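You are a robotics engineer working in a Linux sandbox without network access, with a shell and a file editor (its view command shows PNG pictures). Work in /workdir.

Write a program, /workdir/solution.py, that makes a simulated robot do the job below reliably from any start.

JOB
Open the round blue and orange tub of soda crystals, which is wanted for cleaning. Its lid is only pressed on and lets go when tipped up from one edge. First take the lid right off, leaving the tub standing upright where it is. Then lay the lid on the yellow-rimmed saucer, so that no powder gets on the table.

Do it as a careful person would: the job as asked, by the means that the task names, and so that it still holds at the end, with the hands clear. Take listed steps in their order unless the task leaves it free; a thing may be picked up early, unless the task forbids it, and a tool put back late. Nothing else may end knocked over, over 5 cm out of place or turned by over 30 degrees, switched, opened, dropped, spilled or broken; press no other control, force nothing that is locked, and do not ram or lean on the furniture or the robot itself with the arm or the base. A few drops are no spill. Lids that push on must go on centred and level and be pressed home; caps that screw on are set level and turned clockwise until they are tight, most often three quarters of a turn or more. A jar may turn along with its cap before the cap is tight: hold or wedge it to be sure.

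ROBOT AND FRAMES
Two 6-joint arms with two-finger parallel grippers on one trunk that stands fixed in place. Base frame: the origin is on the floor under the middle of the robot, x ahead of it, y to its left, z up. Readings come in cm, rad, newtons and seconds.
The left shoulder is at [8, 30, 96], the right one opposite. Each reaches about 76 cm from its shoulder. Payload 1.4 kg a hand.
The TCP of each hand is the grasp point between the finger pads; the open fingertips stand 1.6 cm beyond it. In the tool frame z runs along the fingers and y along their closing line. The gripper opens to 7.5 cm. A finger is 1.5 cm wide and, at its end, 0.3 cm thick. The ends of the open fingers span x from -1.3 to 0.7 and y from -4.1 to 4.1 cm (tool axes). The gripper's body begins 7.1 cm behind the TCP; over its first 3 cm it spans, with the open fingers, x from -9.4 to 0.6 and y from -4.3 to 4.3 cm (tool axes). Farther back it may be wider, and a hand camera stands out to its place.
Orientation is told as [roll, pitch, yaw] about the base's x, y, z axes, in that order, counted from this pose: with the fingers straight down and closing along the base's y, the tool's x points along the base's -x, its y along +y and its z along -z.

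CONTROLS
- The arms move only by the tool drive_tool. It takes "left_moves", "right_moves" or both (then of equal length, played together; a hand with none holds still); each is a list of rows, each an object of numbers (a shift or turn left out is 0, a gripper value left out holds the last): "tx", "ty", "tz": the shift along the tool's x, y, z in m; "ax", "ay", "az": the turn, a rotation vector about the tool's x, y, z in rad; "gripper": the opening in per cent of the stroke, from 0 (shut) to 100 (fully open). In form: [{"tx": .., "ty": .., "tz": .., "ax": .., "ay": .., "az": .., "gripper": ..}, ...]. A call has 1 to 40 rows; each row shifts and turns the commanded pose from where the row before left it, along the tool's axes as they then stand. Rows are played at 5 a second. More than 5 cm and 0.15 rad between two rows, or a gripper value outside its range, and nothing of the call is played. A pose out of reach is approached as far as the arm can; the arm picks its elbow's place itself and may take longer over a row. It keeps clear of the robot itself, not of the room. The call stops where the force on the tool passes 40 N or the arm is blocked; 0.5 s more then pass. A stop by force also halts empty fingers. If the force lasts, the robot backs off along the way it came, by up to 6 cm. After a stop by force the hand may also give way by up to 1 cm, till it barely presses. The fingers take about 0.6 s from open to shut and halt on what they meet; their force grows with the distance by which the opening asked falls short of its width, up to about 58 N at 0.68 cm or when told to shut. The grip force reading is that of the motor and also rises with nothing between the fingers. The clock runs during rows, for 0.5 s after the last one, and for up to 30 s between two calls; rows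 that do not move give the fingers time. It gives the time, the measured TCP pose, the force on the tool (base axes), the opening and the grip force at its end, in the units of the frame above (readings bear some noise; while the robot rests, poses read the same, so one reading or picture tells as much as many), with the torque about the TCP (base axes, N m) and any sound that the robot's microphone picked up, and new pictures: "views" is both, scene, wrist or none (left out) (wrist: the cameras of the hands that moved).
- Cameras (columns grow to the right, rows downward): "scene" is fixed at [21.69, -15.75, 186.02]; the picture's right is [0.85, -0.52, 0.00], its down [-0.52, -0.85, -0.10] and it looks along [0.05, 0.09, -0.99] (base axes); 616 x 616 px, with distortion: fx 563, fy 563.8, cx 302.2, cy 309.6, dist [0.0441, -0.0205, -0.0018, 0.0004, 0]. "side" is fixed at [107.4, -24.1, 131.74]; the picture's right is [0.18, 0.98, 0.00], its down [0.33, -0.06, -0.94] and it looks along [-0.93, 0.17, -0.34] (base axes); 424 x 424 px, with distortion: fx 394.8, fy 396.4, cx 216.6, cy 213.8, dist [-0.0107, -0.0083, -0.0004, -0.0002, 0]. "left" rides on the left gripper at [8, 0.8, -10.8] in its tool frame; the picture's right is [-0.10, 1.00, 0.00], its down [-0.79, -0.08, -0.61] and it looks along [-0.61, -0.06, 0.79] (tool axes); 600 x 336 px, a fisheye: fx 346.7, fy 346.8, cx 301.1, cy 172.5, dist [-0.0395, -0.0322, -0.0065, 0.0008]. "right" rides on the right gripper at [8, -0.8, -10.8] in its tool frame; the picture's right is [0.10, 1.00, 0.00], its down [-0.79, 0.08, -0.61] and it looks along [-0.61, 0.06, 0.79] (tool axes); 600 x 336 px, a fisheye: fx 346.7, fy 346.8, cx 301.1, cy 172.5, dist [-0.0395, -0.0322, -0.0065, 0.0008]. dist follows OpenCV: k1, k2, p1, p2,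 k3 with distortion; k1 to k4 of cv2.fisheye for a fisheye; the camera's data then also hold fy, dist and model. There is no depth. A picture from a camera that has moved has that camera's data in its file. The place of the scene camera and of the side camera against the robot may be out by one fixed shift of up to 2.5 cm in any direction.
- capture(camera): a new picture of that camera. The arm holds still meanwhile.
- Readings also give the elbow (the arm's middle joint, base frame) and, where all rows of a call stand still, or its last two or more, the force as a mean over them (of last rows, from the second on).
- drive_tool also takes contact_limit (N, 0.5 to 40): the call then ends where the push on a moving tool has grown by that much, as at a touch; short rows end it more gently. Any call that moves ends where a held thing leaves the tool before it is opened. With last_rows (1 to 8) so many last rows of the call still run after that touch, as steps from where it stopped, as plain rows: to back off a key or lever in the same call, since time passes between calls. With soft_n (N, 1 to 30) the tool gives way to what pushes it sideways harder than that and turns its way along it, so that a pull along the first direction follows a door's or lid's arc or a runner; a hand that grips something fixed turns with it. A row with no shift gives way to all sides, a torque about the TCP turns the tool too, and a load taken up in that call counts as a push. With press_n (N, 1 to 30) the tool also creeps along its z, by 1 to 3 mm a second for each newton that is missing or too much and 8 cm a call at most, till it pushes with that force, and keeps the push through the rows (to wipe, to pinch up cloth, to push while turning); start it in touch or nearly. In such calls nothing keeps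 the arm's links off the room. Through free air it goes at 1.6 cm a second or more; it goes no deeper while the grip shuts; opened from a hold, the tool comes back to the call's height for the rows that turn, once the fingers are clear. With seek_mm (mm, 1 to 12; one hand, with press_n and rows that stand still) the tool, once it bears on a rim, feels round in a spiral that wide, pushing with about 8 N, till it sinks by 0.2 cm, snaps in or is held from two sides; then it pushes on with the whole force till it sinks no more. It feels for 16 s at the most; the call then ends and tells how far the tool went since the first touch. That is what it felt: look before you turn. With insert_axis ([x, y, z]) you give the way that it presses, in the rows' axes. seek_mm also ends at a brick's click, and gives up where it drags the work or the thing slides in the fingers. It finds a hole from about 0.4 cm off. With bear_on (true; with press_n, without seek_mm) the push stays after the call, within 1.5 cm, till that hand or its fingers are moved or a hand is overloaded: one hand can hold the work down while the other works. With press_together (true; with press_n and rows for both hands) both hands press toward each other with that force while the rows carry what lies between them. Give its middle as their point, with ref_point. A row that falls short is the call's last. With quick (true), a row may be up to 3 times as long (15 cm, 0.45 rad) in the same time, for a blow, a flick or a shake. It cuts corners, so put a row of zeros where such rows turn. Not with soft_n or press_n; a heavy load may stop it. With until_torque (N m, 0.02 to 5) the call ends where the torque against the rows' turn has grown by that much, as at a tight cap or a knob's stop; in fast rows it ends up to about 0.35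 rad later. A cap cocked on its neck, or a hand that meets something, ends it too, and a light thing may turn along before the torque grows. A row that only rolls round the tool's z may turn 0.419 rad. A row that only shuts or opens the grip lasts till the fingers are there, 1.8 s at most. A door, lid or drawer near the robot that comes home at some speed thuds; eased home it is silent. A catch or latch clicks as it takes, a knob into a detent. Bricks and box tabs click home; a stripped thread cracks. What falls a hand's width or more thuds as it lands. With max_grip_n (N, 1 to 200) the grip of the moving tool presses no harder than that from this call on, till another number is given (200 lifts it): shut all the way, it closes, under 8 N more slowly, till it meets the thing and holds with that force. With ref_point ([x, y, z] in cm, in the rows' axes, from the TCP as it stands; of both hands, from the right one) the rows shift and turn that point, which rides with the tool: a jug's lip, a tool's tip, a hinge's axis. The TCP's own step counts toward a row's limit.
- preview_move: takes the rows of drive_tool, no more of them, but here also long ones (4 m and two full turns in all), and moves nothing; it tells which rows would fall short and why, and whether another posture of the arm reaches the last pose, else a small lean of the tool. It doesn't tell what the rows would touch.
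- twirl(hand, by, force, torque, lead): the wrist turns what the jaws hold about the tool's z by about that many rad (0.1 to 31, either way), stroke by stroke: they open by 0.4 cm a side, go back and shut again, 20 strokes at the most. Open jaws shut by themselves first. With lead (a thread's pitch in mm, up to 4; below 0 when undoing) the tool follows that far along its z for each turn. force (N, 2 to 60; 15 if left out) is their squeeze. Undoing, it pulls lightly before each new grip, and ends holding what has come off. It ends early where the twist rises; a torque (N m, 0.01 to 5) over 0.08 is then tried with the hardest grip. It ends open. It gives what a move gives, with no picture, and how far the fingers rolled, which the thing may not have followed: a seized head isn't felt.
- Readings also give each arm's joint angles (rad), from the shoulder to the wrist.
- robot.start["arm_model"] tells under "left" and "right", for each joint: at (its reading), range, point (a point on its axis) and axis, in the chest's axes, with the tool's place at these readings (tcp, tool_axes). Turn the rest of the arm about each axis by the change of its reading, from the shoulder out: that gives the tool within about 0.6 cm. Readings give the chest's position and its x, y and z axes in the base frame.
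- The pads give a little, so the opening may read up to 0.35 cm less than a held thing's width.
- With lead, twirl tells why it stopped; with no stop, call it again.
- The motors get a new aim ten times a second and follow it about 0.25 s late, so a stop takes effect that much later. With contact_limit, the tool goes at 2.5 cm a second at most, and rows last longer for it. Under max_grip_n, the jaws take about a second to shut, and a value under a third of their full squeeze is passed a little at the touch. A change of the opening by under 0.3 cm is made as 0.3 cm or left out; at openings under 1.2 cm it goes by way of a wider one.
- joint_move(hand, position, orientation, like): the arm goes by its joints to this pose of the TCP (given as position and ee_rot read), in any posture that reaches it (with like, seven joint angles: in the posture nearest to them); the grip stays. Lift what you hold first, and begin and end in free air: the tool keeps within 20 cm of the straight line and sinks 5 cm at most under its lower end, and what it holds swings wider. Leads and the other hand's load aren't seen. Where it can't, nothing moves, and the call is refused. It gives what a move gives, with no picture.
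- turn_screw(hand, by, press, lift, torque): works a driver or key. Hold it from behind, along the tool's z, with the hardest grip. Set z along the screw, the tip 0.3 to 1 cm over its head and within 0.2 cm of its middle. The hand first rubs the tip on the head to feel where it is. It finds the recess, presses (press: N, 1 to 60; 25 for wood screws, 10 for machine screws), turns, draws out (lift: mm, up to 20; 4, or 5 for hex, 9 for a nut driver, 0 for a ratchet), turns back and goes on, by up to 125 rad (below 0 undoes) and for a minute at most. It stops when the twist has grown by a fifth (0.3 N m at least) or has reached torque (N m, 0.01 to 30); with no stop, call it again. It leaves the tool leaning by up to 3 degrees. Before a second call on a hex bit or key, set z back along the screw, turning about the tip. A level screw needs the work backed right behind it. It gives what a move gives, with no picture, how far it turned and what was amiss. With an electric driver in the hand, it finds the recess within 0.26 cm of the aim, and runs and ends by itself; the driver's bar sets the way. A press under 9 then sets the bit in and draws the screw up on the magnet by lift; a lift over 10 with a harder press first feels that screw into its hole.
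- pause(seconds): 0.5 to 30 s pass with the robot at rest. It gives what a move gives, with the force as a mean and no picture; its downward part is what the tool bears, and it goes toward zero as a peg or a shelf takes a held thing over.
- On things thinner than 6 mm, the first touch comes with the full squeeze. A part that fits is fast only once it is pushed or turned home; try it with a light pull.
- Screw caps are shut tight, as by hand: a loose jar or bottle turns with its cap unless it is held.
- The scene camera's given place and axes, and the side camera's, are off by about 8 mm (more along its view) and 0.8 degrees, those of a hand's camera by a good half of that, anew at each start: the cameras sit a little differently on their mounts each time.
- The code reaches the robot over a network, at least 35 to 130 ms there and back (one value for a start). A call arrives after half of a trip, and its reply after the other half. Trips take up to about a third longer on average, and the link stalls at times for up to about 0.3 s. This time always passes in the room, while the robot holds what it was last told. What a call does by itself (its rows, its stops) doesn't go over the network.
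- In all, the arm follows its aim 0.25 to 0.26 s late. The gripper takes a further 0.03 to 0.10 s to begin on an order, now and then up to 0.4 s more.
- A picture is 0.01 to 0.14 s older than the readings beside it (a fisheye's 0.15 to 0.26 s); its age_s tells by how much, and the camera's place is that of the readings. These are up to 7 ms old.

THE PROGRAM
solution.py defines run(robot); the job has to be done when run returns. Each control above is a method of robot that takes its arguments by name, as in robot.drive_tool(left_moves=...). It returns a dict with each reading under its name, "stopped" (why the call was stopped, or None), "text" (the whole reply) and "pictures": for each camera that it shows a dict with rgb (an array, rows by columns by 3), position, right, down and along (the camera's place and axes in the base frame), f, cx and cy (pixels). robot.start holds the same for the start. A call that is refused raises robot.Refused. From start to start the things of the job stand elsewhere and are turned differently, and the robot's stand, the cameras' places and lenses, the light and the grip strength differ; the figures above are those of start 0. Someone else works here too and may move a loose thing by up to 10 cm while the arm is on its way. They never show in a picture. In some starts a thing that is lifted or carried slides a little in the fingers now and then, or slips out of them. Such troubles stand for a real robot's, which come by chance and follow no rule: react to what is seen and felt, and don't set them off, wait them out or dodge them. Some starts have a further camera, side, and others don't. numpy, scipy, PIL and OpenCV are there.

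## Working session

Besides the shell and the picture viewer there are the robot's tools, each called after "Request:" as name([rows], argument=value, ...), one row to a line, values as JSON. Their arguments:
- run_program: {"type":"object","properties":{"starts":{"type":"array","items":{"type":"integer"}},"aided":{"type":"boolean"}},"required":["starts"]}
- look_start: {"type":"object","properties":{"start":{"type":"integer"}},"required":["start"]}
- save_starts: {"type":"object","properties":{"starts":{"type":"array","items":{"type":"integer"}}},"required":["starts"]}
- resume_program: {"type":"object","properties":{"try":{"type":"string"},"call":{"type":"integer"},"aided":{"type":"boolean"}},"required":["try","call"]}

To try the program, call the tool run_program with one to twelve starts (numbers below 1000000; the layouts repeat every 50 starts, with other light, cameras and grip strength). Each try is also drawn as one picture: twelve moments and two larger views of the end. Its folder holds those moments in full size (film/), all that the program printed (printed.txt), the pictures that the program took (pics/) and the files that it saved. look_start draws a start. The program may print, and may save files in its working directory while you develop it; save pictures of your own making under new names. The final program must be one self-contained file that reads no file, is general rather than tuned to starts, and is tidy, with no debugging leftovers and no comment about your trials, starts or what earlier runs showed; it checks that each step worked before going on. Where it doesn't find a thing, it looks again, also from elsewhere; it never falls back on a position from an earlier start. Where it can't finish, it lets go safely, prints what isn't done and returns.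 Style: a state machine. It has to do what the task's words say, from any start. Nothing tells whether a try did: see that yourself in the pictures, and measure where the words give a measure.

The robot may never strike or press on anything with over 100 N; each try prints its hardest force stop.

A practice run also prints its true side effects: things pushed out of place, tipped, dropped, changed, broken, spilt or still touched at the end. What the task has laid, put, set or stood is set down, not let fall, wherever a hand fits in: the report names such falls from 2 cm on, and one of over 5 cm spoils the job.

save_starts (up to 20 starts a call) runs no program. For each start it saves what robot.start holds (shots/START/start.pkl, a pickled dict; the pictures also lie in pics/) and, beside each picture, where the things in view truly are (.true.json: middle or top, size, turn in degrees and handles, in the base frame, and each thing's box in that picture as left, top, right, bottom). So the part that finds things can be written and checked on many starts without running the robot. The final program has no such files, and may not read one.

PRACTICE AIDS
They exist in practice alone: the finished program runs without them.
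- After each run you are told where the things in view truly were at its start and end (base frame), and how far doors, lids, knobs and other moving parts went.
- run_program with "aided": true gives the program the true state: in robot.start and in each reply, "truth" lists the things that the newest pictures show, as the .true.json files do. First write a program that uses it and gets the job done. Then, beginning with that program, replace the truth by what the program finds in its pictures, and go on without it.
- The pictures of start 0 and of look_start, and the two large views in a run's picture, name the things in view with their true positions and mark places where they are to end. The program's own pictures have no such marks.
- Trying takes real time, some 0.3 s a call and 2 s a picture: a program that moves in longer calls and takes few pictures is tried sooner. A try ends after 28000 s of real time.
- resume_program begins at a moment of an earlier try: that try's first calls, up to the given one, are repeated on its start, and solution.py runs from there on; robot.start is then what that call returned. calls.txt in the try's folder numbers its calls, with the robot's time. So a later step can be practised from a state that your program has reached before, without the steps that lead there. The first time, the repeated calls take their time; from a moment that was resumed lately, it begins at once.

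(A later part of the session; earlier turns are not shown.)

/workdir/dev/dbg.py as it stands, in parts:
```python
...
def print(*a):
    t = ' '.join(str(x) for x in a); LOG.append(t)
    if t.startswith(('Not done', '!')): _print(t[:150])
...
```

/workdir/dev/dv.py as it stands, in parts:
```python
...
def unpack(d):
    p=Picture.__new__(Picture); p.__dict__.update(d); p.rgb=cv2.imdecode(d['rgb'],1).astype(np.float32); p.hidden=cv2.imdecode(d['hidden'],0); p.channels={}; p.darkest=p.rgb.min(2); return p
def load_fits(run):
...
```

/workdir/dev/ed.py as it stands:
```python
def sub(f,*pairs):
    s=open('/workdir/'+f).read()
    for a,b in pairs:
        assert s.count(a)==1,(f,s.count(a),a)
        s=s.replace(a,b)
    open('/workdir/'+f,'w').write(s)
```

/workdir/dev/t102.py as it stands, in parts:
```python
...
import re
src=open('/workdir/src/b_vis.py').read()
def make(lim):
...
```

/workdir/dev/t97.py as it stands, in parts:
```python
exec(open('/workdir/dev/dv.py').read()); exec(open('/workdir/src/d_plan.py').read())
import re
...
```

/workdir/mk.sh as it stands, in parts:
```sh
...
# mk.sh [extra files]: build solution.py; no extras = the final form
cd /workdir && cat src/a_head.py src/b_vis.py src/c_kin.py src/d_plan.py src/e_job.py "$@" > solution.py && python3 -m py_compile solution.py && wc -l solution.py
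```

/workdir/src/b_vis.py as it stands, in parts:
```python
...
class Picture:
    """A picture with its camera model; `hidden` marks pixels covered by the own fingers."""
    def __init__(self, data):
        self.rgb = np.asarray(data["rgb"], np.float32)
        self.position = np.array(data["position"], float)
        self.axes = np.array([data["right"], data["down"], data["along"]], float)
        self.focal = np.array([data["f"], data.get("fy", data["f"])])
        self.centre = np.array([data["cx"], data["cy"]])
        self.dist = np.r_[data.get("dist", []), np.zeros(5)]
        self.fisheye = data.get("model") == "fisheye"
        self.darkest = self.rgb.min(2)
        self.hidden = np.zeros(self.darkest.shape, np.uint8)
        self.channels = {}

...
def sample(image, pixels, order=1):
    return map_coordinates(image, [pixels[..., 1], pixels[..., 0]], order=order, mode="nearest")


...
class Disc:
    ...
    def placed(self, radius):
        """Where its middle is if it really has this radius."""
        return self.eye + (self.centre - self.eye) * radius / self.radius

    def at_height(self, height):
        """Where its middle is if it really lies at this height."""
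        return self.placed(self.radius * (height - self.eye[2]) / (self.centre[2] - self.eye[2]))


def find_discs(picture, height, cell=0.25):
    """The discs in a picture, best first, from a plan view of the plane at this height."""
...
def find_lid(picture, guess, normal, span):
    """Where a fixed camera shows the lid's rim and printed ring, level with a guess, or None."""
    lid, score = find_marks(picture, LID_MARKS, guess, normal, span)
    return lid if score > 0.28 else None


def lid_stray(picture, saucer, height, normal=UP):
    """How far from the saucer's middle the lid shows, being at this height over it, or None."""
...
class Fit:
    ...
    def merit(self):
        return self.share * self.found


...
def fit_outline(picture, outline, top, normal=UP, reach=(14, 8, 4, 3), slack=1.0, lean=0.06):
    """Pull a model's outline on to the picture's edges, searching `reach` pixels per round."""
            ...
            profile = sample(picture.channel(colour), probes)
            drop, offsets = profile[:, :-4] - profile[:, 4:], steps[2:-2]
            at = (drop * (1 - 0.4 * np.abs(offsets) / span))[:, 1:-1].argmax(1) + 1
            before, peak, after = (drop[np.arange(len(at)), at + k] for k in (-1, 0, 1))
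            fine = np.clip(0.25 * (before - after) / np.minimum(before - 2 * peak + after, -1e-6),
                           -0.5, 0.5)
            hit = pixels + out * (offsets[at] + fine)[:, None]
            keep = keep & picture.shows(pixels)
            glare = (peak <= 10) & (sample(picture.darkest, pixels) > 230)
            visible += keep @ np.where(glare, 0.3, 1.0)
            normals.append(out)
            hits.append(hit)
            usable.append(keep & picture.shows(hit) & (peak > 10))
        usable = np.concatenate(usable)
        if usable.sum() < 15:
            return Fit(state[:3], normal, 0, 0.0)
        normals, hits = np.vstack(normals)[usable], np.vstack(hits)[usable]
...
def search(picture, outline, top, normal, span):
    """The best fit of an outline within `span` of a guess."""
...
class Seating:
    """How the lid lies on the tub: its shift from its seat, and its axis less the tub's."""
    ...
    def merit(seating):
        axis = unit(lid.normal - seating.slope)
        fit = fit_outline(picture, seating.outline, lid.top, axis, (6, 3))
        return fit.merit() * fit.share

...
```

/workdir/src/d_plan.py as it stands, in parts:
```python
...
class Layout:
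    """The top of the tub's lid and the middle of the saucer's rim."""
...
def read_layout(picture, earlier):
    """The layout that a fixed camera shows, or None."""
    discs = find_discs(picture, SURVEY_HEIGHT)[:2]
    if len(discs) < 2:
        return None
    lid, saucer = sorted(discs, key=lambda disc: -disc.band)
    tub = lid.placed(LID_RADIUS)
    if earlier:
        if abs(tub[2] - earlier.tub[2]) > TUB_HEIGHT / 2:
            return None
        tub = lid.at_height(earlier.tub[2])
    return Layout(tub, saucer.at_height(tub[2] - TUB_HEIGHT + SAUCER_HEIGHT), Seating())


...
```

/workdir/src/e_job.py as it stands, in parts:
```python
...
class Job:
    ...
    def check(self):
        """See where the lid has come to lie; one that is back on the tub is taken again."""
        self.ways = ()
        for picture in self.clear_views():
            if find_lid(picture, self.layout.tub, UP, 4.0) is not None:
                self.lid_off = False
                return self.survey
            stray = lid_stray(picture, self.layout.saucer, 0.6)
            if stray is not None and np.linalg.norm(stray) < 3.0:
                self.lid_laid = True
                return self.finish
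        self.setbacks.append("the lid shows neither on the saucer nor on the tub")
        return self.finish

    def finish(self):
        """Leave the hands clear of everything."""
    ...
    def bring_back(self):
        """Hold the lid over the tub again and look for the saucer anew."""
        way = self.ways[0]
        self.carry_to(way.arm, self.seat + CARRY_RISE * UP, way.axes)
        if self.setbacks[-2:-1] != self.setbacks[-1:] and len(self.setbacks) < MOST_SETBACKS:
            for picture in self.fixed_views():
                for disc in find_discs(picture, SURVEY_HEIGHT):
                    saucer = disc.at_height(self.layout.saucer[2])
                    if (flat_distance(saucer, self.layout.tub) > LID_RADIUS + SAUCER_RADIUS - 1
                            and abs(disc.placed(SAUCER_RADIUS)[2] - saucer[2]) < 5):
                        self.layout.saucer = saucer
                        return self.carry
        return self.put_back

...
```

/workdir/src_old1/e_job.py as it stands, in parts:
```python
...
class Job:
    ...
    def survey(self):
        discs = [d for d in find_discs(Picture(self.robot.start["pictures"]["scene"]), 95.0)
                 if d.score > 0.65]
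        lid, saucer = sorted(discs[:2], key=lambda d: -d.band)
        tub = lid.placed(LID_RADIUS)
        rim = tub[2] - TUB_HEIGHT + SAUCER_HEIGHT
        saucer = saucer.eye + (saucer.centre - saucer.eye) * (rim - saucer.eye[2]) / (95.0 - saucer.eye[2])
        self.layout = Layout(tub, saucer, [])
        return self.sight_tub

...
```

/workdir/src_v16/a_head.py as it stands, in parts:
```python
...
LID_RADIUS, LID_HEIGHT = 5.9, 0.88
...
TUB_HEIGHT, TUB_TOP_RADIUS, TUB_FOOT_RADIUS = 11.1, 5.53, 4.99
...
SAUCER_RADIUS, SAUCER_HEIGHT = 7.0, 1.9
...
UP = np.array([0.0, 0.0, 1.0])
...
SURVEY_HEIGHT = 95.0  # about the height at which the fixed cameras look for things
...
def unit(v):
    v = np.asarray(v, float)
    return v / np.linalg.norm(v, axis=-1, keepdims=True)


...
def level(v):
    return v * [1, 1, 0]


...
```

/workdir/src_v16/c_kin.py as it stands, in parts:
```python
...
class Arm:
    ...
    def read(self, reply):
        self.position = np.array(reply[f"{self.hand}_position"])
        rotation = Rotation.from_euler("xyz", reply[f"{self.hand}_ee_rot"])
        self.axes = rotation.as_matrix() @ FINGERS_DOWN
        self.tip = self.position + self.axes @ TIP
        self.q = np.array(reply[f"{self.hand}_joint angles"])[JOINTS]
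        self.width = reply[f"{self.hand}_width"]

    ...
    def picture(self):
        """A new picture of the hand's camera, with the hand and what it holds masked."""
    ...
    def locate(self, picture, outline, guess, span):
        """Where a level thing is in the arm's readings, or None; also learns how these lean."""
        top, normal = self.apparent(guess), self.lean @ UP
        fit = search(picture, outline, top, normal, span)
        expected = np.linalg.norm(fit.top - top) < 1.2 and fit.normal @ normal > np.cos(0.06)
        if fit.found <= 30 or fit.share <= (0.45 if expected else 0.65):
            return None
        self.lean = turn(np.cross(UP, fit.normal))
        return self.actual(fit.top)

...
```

```bash
cd /workdir && grep -l 'force on the tool passed' runs/04[5-9]*/log.txt runs/0[56]*/log.txt; cat > dev/t104.py <<'E'
import re,glob,numpy as np
rows=[]
for f in sorted(glob.glob('/workdir/runs/04[89]*/log.txt')+glob.glob('/workdir/runs/0[56]*/log.txt')):
    L=open(f).read().split('\n')
    for i,l in enumerate(L):
        if 'SQUEEZE' in l:
            ms=[[float(x) for x in re.findall(r' m(-?[\d.]+)',x)] for x in L[max(i-3,0):i]]
            m=min(sum(ms,[]),default=9)
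            nxt=next((x for x in L[i:] if 'POPPED' in x or x.startswith(('!','sight'))),'')
            rows.append((m,f[14:-8],l.split()[1],nxt.strip()[:40]))
rows.sort(); print(len(rows))
for r in rows[:25]: print(r)
E
python3 dev/t104.py
```

```text
runs/065_start3021/log.txt
220
(-0.03, '065_start3003', '9.75', 'POPPED False 9.75')
(-0.02, '065_start3003', '12.0', '! pry: stopped in row 1 (left hand): the')
(-0.01, '048_start3', '10.5', 'POPPED True 10.5')
(0.0, '048_start3', '4.5', 'sight_tub')
(0.01, '048_start2', '12.0', '! pry: stopped in row 2 (left hand): the')
(0.01, '048_start53', '6.0', 'sight_tub')
(0.01, '054_start502', '6.0', 'sight_tub')
(0.01, '064_start2253', '6.0', 'sight_tub')
(0.01, '065_start3003', '4.5', 'sight_tub')
(0.02, '048_start53', '10.5', 'POPPED True 10.5')
(0.02, '049_start152', '6.0', 'sight_tub')
(0.02, '049_start153', '6.0', 'sight_tub')
(0.02, '064_start2253', '10.5', 'POPPED True 10.5')
(0.02, '065_start3002', '6.0', 'sight_tub')
(0.03, '048_start103', '6.0', 'sight_tub')
(0.03, '048_start3', '6.75', 'POPPED False 6.75')
(0.03, '054_start503', '6.0', 'sight_tub')
(0.04, '049_start2', '12.0', '! pry: stopped in row 2 (left hand): the')
(0.04, '065_start3002', '12.0', '! pry: stopped in row 2 (left hand): the')
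(0.04, '065_start3003', '6.0', 'POPPED False 6.0')
(0.05, '048_start52', '12.0', '! pry: stopped in row 2 (left hand): the')
(0.05, '054_start503', '10.5', 'POPPED True 10.5')
(0.05, '064_start2202', '9.0', '! pry: stopped in row 1 (left hand): the')
(0.05, '064_start2253', '9.75', 'POPPED False 9.75')
(0.06, '049_start153', '9.75', 'POPPED True 9.75')
```

```bash
cd /workdir && cat > /tmp/e.py <<'E'
exec(open('/workdir/dev/ed.py').read())
sub('src/b_vis.py',("""        self.darkest = self.rgb.min(2)
""","""        self.darkest = self.rgb.min(2)
        self.white = np.percentile(self.darkest, 99.7)
"""),("(sample(picture.darkest, pixels) > 230)","(sample(picture.darkest, pixels) > 0.9 * picture.white)"),
('''    def at_height(self, height):
        """Where its middle is if it really lies at this height."""
        return self.placed(self.radius * (height - self.eye[2]) / (self.centre[2] - self.eye[2]))
''','''    def at_height(self, height, radius):
        """Its middle if it lies at about this height; at a slant, its radius is the surer guide."""
        ray = self.centre - self.eye
        if unit(ray)[2] < -0.75:
            radius = self.radius * (height - self.eye[2]) / ray[2]
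        return level(self.placed(radius)) + height * UP
'''))
sub('src/d_plan.py',("lid.at_height(earlier.tub[2])","lid.at_height(earlier.tub[2], LID_RADIUS)"),
("""    return Layout(tub, saucer.at_height(tub[2] - TUB_HEIGHT + SAUCER_HEIGHT), Seating())
""","""    rim = tub[2] - TUB_HEIGHT + SAUCER_HEIGHT
    return Layout(tub, saucer.at_height(rim, SAUCER_RADIUS), Seating())
"""))
sub('src/e_job.py',("disc.at_height(self.layout.saucer[2])","disc.at_height(self.layout.saucer[2], SAUCER_RADIUS)"),
("""            stray = lid_stray(picture, self.layout.saucer, 0.6)
            if stray is not None and np.linalg.norm(stray) < 3.0:
                self.lid_laid = True
                return self.finish
""","""            stray = lid_stray(picture, self.layout.saucer, 0.6)
            if stray is None:  # the saucer's rim may be hidden
                self.lid_laid = find_lid(picture, self.layout.saucer, UP, 2.5) is not None
            else:
                self.lid_laid = np.linalg.norm(stray) < 3.0
            if self.lid_laid:
                return self.finish
"""))
E
python3 /tmp/e.py && sed -i 's/p.darkest=p.rgb.min(2); return p/p.darkest=p.rgb.min(2); p.white=np.percentile(p.darkest,99.7); return p/' dev/dv.py && cat > dev/t105.py <<'E'
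exec(open('/workdir/dev/dv.py').read())
from multiprocessing import Pool
def job(path):
    F=pickle.load(open(path,'rb')); out=[]; by={}
    for f in F: by.setdefault(f['n'],[]).append(f)
    for n,fs in by.items():
        if fs[0]['outline'] not in ('outline','saucer_outline') or len(fs)>5: continue
        best=max(fs,key=lambda f:f['fit'][2]*f['fit'][3]); p=unpack(best['pic'])
        if best['fit'][3]>0.85 and len(fs)==1: out.append((path[14:-9],n,p.white,'easy',0,0,0)); continue
        done=[]
        for f in sorted(fs,key=lambda f:-f['fit'][2]*f['fit'][3]):
            if any(np.linalg.norm(f['fit'][0]-d)<0.3 for d in done): continue
            done.append(f['fit'][0])
            o=Seating(*f['seat']).outline if f.get('seat') else globals()[f['outline']]
            r=fit_outline(p,o,f['top'],f['normal'])
            out.append((path[14:-9],n,p.white,'best' if f is best else 'other' if np.linalg.norm(f['fit'][0]-best['fit'][0])>1.2 else 'near',f['fit'][2],f['fit'][3],r.share))
    return out
if __name__=='__main__':
    with Pool(2) as P: R=sum(P.map(job,sorted(glob.glob('/workdir/runs/06*/fits.pkl')),1),[])
    print('white',np.percentile([r[2] for r in R],[0,1,5,25,50,75,100]))
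    for k in ('best','other'):
        X=np.array([r[4:] for r in R if r[3]==k and r[4]>30]); print(k,len(X),np.percentile(X[:,1:],[0,5,25,50,75,95,100],axis=0).T, (X[:,1:]>0.65).sum(0))
    for r in R:
        if r[3]!='easy' and abs(r[6]-r[5])>0.04: print(r[0],r[1],int(r[2]),r[3],r[4],round(r[5],2),round(r[6],2))
E
OMP_NUM_THREADS=1 OPENBLAS_NUM_THREADS=1 timeout 570 python3 dev/t105.py | head -70
```

```text
white [186.   202.74 219.35 243.   255.   255.   255.  ]
best 398 [[0.12 0.63 0.75 0.81 0.84 0.92 1.  ]
 [0.12 0.64 0.75 0.81 0.84 0.92 1.  ]] [369 371]
other 126 [[0.16 0.26 0.34 0.41 0.48 0.61 0.79]
 [0.21 0.26 0.34 0.42 0.51 0.61 0.79]] [4 4]
060_start296 45 248 best 80 0.7 0.63
060_start346 23 255 near 49 0.54 0.91
060_start396 23 205 near 59 0.48 0.86
061_start1137 25 254 best 98 0.88 0.83
061_start841 89 255 near 91 0.63 0.67
062_start1101 29 254 near 84 0.63 0.84
062_start821 10 228 best 241 0.76 0.86
062_start821 43 250 near 68 0.55 0.86
062_start821 66 252 near 101 0.87 0.97
064_start2202 104 255 near 86 0.63 0.79
064_start2306 106 226 best 65 0.24 0.29
064_start2306 122 229 other 56 0.19 0.24
064_start2306 122 229 other 49 0.16 0.21
064_start2346 22 253 near 84 0.66 0.84
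065_start2202 57 255 near 70 0.53 0.81
065_start3003 74 228 other 28 0.21 0.33
065_start3021 7 194 best 185 0.57 0.68
065_start3021 7 194 other 127 0.39 0.49
065_start3021 16 223 best 202 0.64 0.74
065_start3021 16 223 other 137 0.42 0.53
065_start3021 25 205 best 192 0.6 0.71
065_start3021 25 205 other 145 0.43 0.54
065_start3021 34 221 best 224 0.7 0.78
065_start3021 34 221 other 142 0.44 0.54
065_start3021 37 211 best 204 0.64 0.77
065_start3021 37 211 other 127 0.4 0.52
065_start3021 57 225 best 218 0.68 0.78
065_start3021 57 225 other 132 0.42 0.54
065_start3021 60 215 best 228 0.75 0.82
065_start3021 60 215 other 140 0.46 0.57
065_start3021 84 222 best 217 0.7 0.8
065_start3021 84 222 other 142 0.46 0.57
065_start3021 87 195 best 194 0.63 0.73
065_start3021 87 195 other 131 0.42 0.54
065_start3033 45 255 near 95 0.68 0.72
065_start3039 30 249 near 44 0.45 0.53
```

```bash
cd /workdir && cat > /tmp/e.py <<'E'
exec(open('/workdir/dev/ed.py').read())
sub('src/c_kin.py',("""        if fit.found <= 30 or fit.share <= (0.45 if expected else 0.65):
""","""        if fit.found <= 30 or fit.share <= (0.45 if expected or fit.merit() > 100 else 0.65):
"""))
E
python3 /tmp/e.py; cat > dev/t106.py <<'E'
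import re,glob,numpy as np
from collections import defaultdict
D=defaultdict(list);M=defaultdict(list)
for f in sorted(glob.glob('/workdir/runs/04[5-9]*/log.txt')+glob.glob('/workdir/runs/0[56]*/log.txt')):
    t=open(f).read(); s=int(re.search(r'start(\d+)',f)[1])
    m=re.search(r'discs (.*)',t)
    d=re.findall(r'\]\), ([\d.]+), ([\d.]+), (-?\d+)\)',m[1])
    D[s%50].append((s,[(float(b),int(c)) for a,b,c in d]))
for k in sorted(D):
    u={s:d for s,d in D[k]}
    print(k,len(u),'2nd score min',min(d[1][0] if len(d)>1 else 0 for d in u.values()),'3rd max',max(d[2][0] if len(d)>2 else 0 for d in u.values()),'band gap min',min(abs(d[0][1]-d[1][1]) for d in u.values() if len(d)>1))
E
python3 dev/t106.py | paste - -
```

```text
0 4 2nd score min 1.25 3rd max 0 band gap min 17	1 4 2nd score min 1.28 3rd max 0 band gap min 35
2 8 2nd score min 0.82 3rd max 0 band gap min 41	3 7 2nd score min 1.19 3rd max 0 band gap min 34
4 11 2nd score min 1.03 3rd max 0 band gap min 47	5 5 2nd score min 0.94 3rd max 0.51 band gap min 45
6 5 2nd score min 1.28 3rd max 0 band gap min 32	7 3 2nd score min 1.31 3rd max 0 band gap min 37
8 5 2nd score min 1.26 3rd max 0 band gap min 22	9 4 2nd score min 1.11 3rd max 0 band gap min 13
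10 5 2nd score min 1.27 3rd max 0 band gap min 20	11 2 2nd score min 1.38 3rd max 0 band gap min 38
12 3 2nd score min 1.17 3rd max 0 band gap min 30	13 2 2nd score min 1.29 3rd max 0 band gap min 62
14 3 2nd score min 1.34 3rd max 0 band gap min 28	15 5 2nd score min 1.2 3rd max 0 band gap min 48
16 2 2nd score min 1.26 3rd max 0 band gap min 30	17 3 2nd score min 1.25 3rd max 0.55 band gap min 19
18 2 2nd score min 1.3 3rd max 0 band gap min 35	19 3 2nd score min 0.89 3rd max 0 band gap min 41
20 3 2nd score min 0.86 3rd max 0 band gap min 58	21 8 2nd score min 0.94 3rd max 0 band gap min 13
22 5 2nd score min 1.26 3rd max 0 band gap min 45	23 2 2nd score min 1.34 3rd max 0 band gap min 18
24 5 2nd score min 1.16 3rd max 0 band gap min 50	25 2 2nd score min 1.11 3rd max 0 band gap min 10
26 2 2nd score min 1.29 3rd max 0 band gap min 54	27 2 2nd score min 1.25 3rd max 0.52 band gap min 21
28 3 2nd score min 1.3 3rd max 0 band gap min 25	29 2 2nd score min 1.24 3rd max 0 band gap min 60
30 2 2nd score min 1.28 3rd max 0 band gap min 84	31 1 2nd score min 0.81 3rd max 0 band gap min 47
32 1 2nd score min 1.23 3rd max 0 band gap min 83	33 6 2nd score min 1.29 3rd max 0 band gap min 48
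34 1 2nd score min 1.28 3rd max 0 band gap min 77	35 1 2nd score min 1.3 3rd max 0 band gap min 46
37 3 2nd score min 1.21 3rd max 0 band gap min 18	39 3 2nd score min 1.31 3rd max 0 band gap min 19
41 2 2nd score min 1.3 3rd max 0 band gap min 66	43 1 2nd score min 1.22 3rd max 0 band gap min 46
44 2 2nd score min 1.32 3rd max 0 band gap min 30	46 12 2nd score min 1.25 3rd max 0 band gap min 19
48 1 2nd score min 1.23 3rd max 0 band gap min 12	
```

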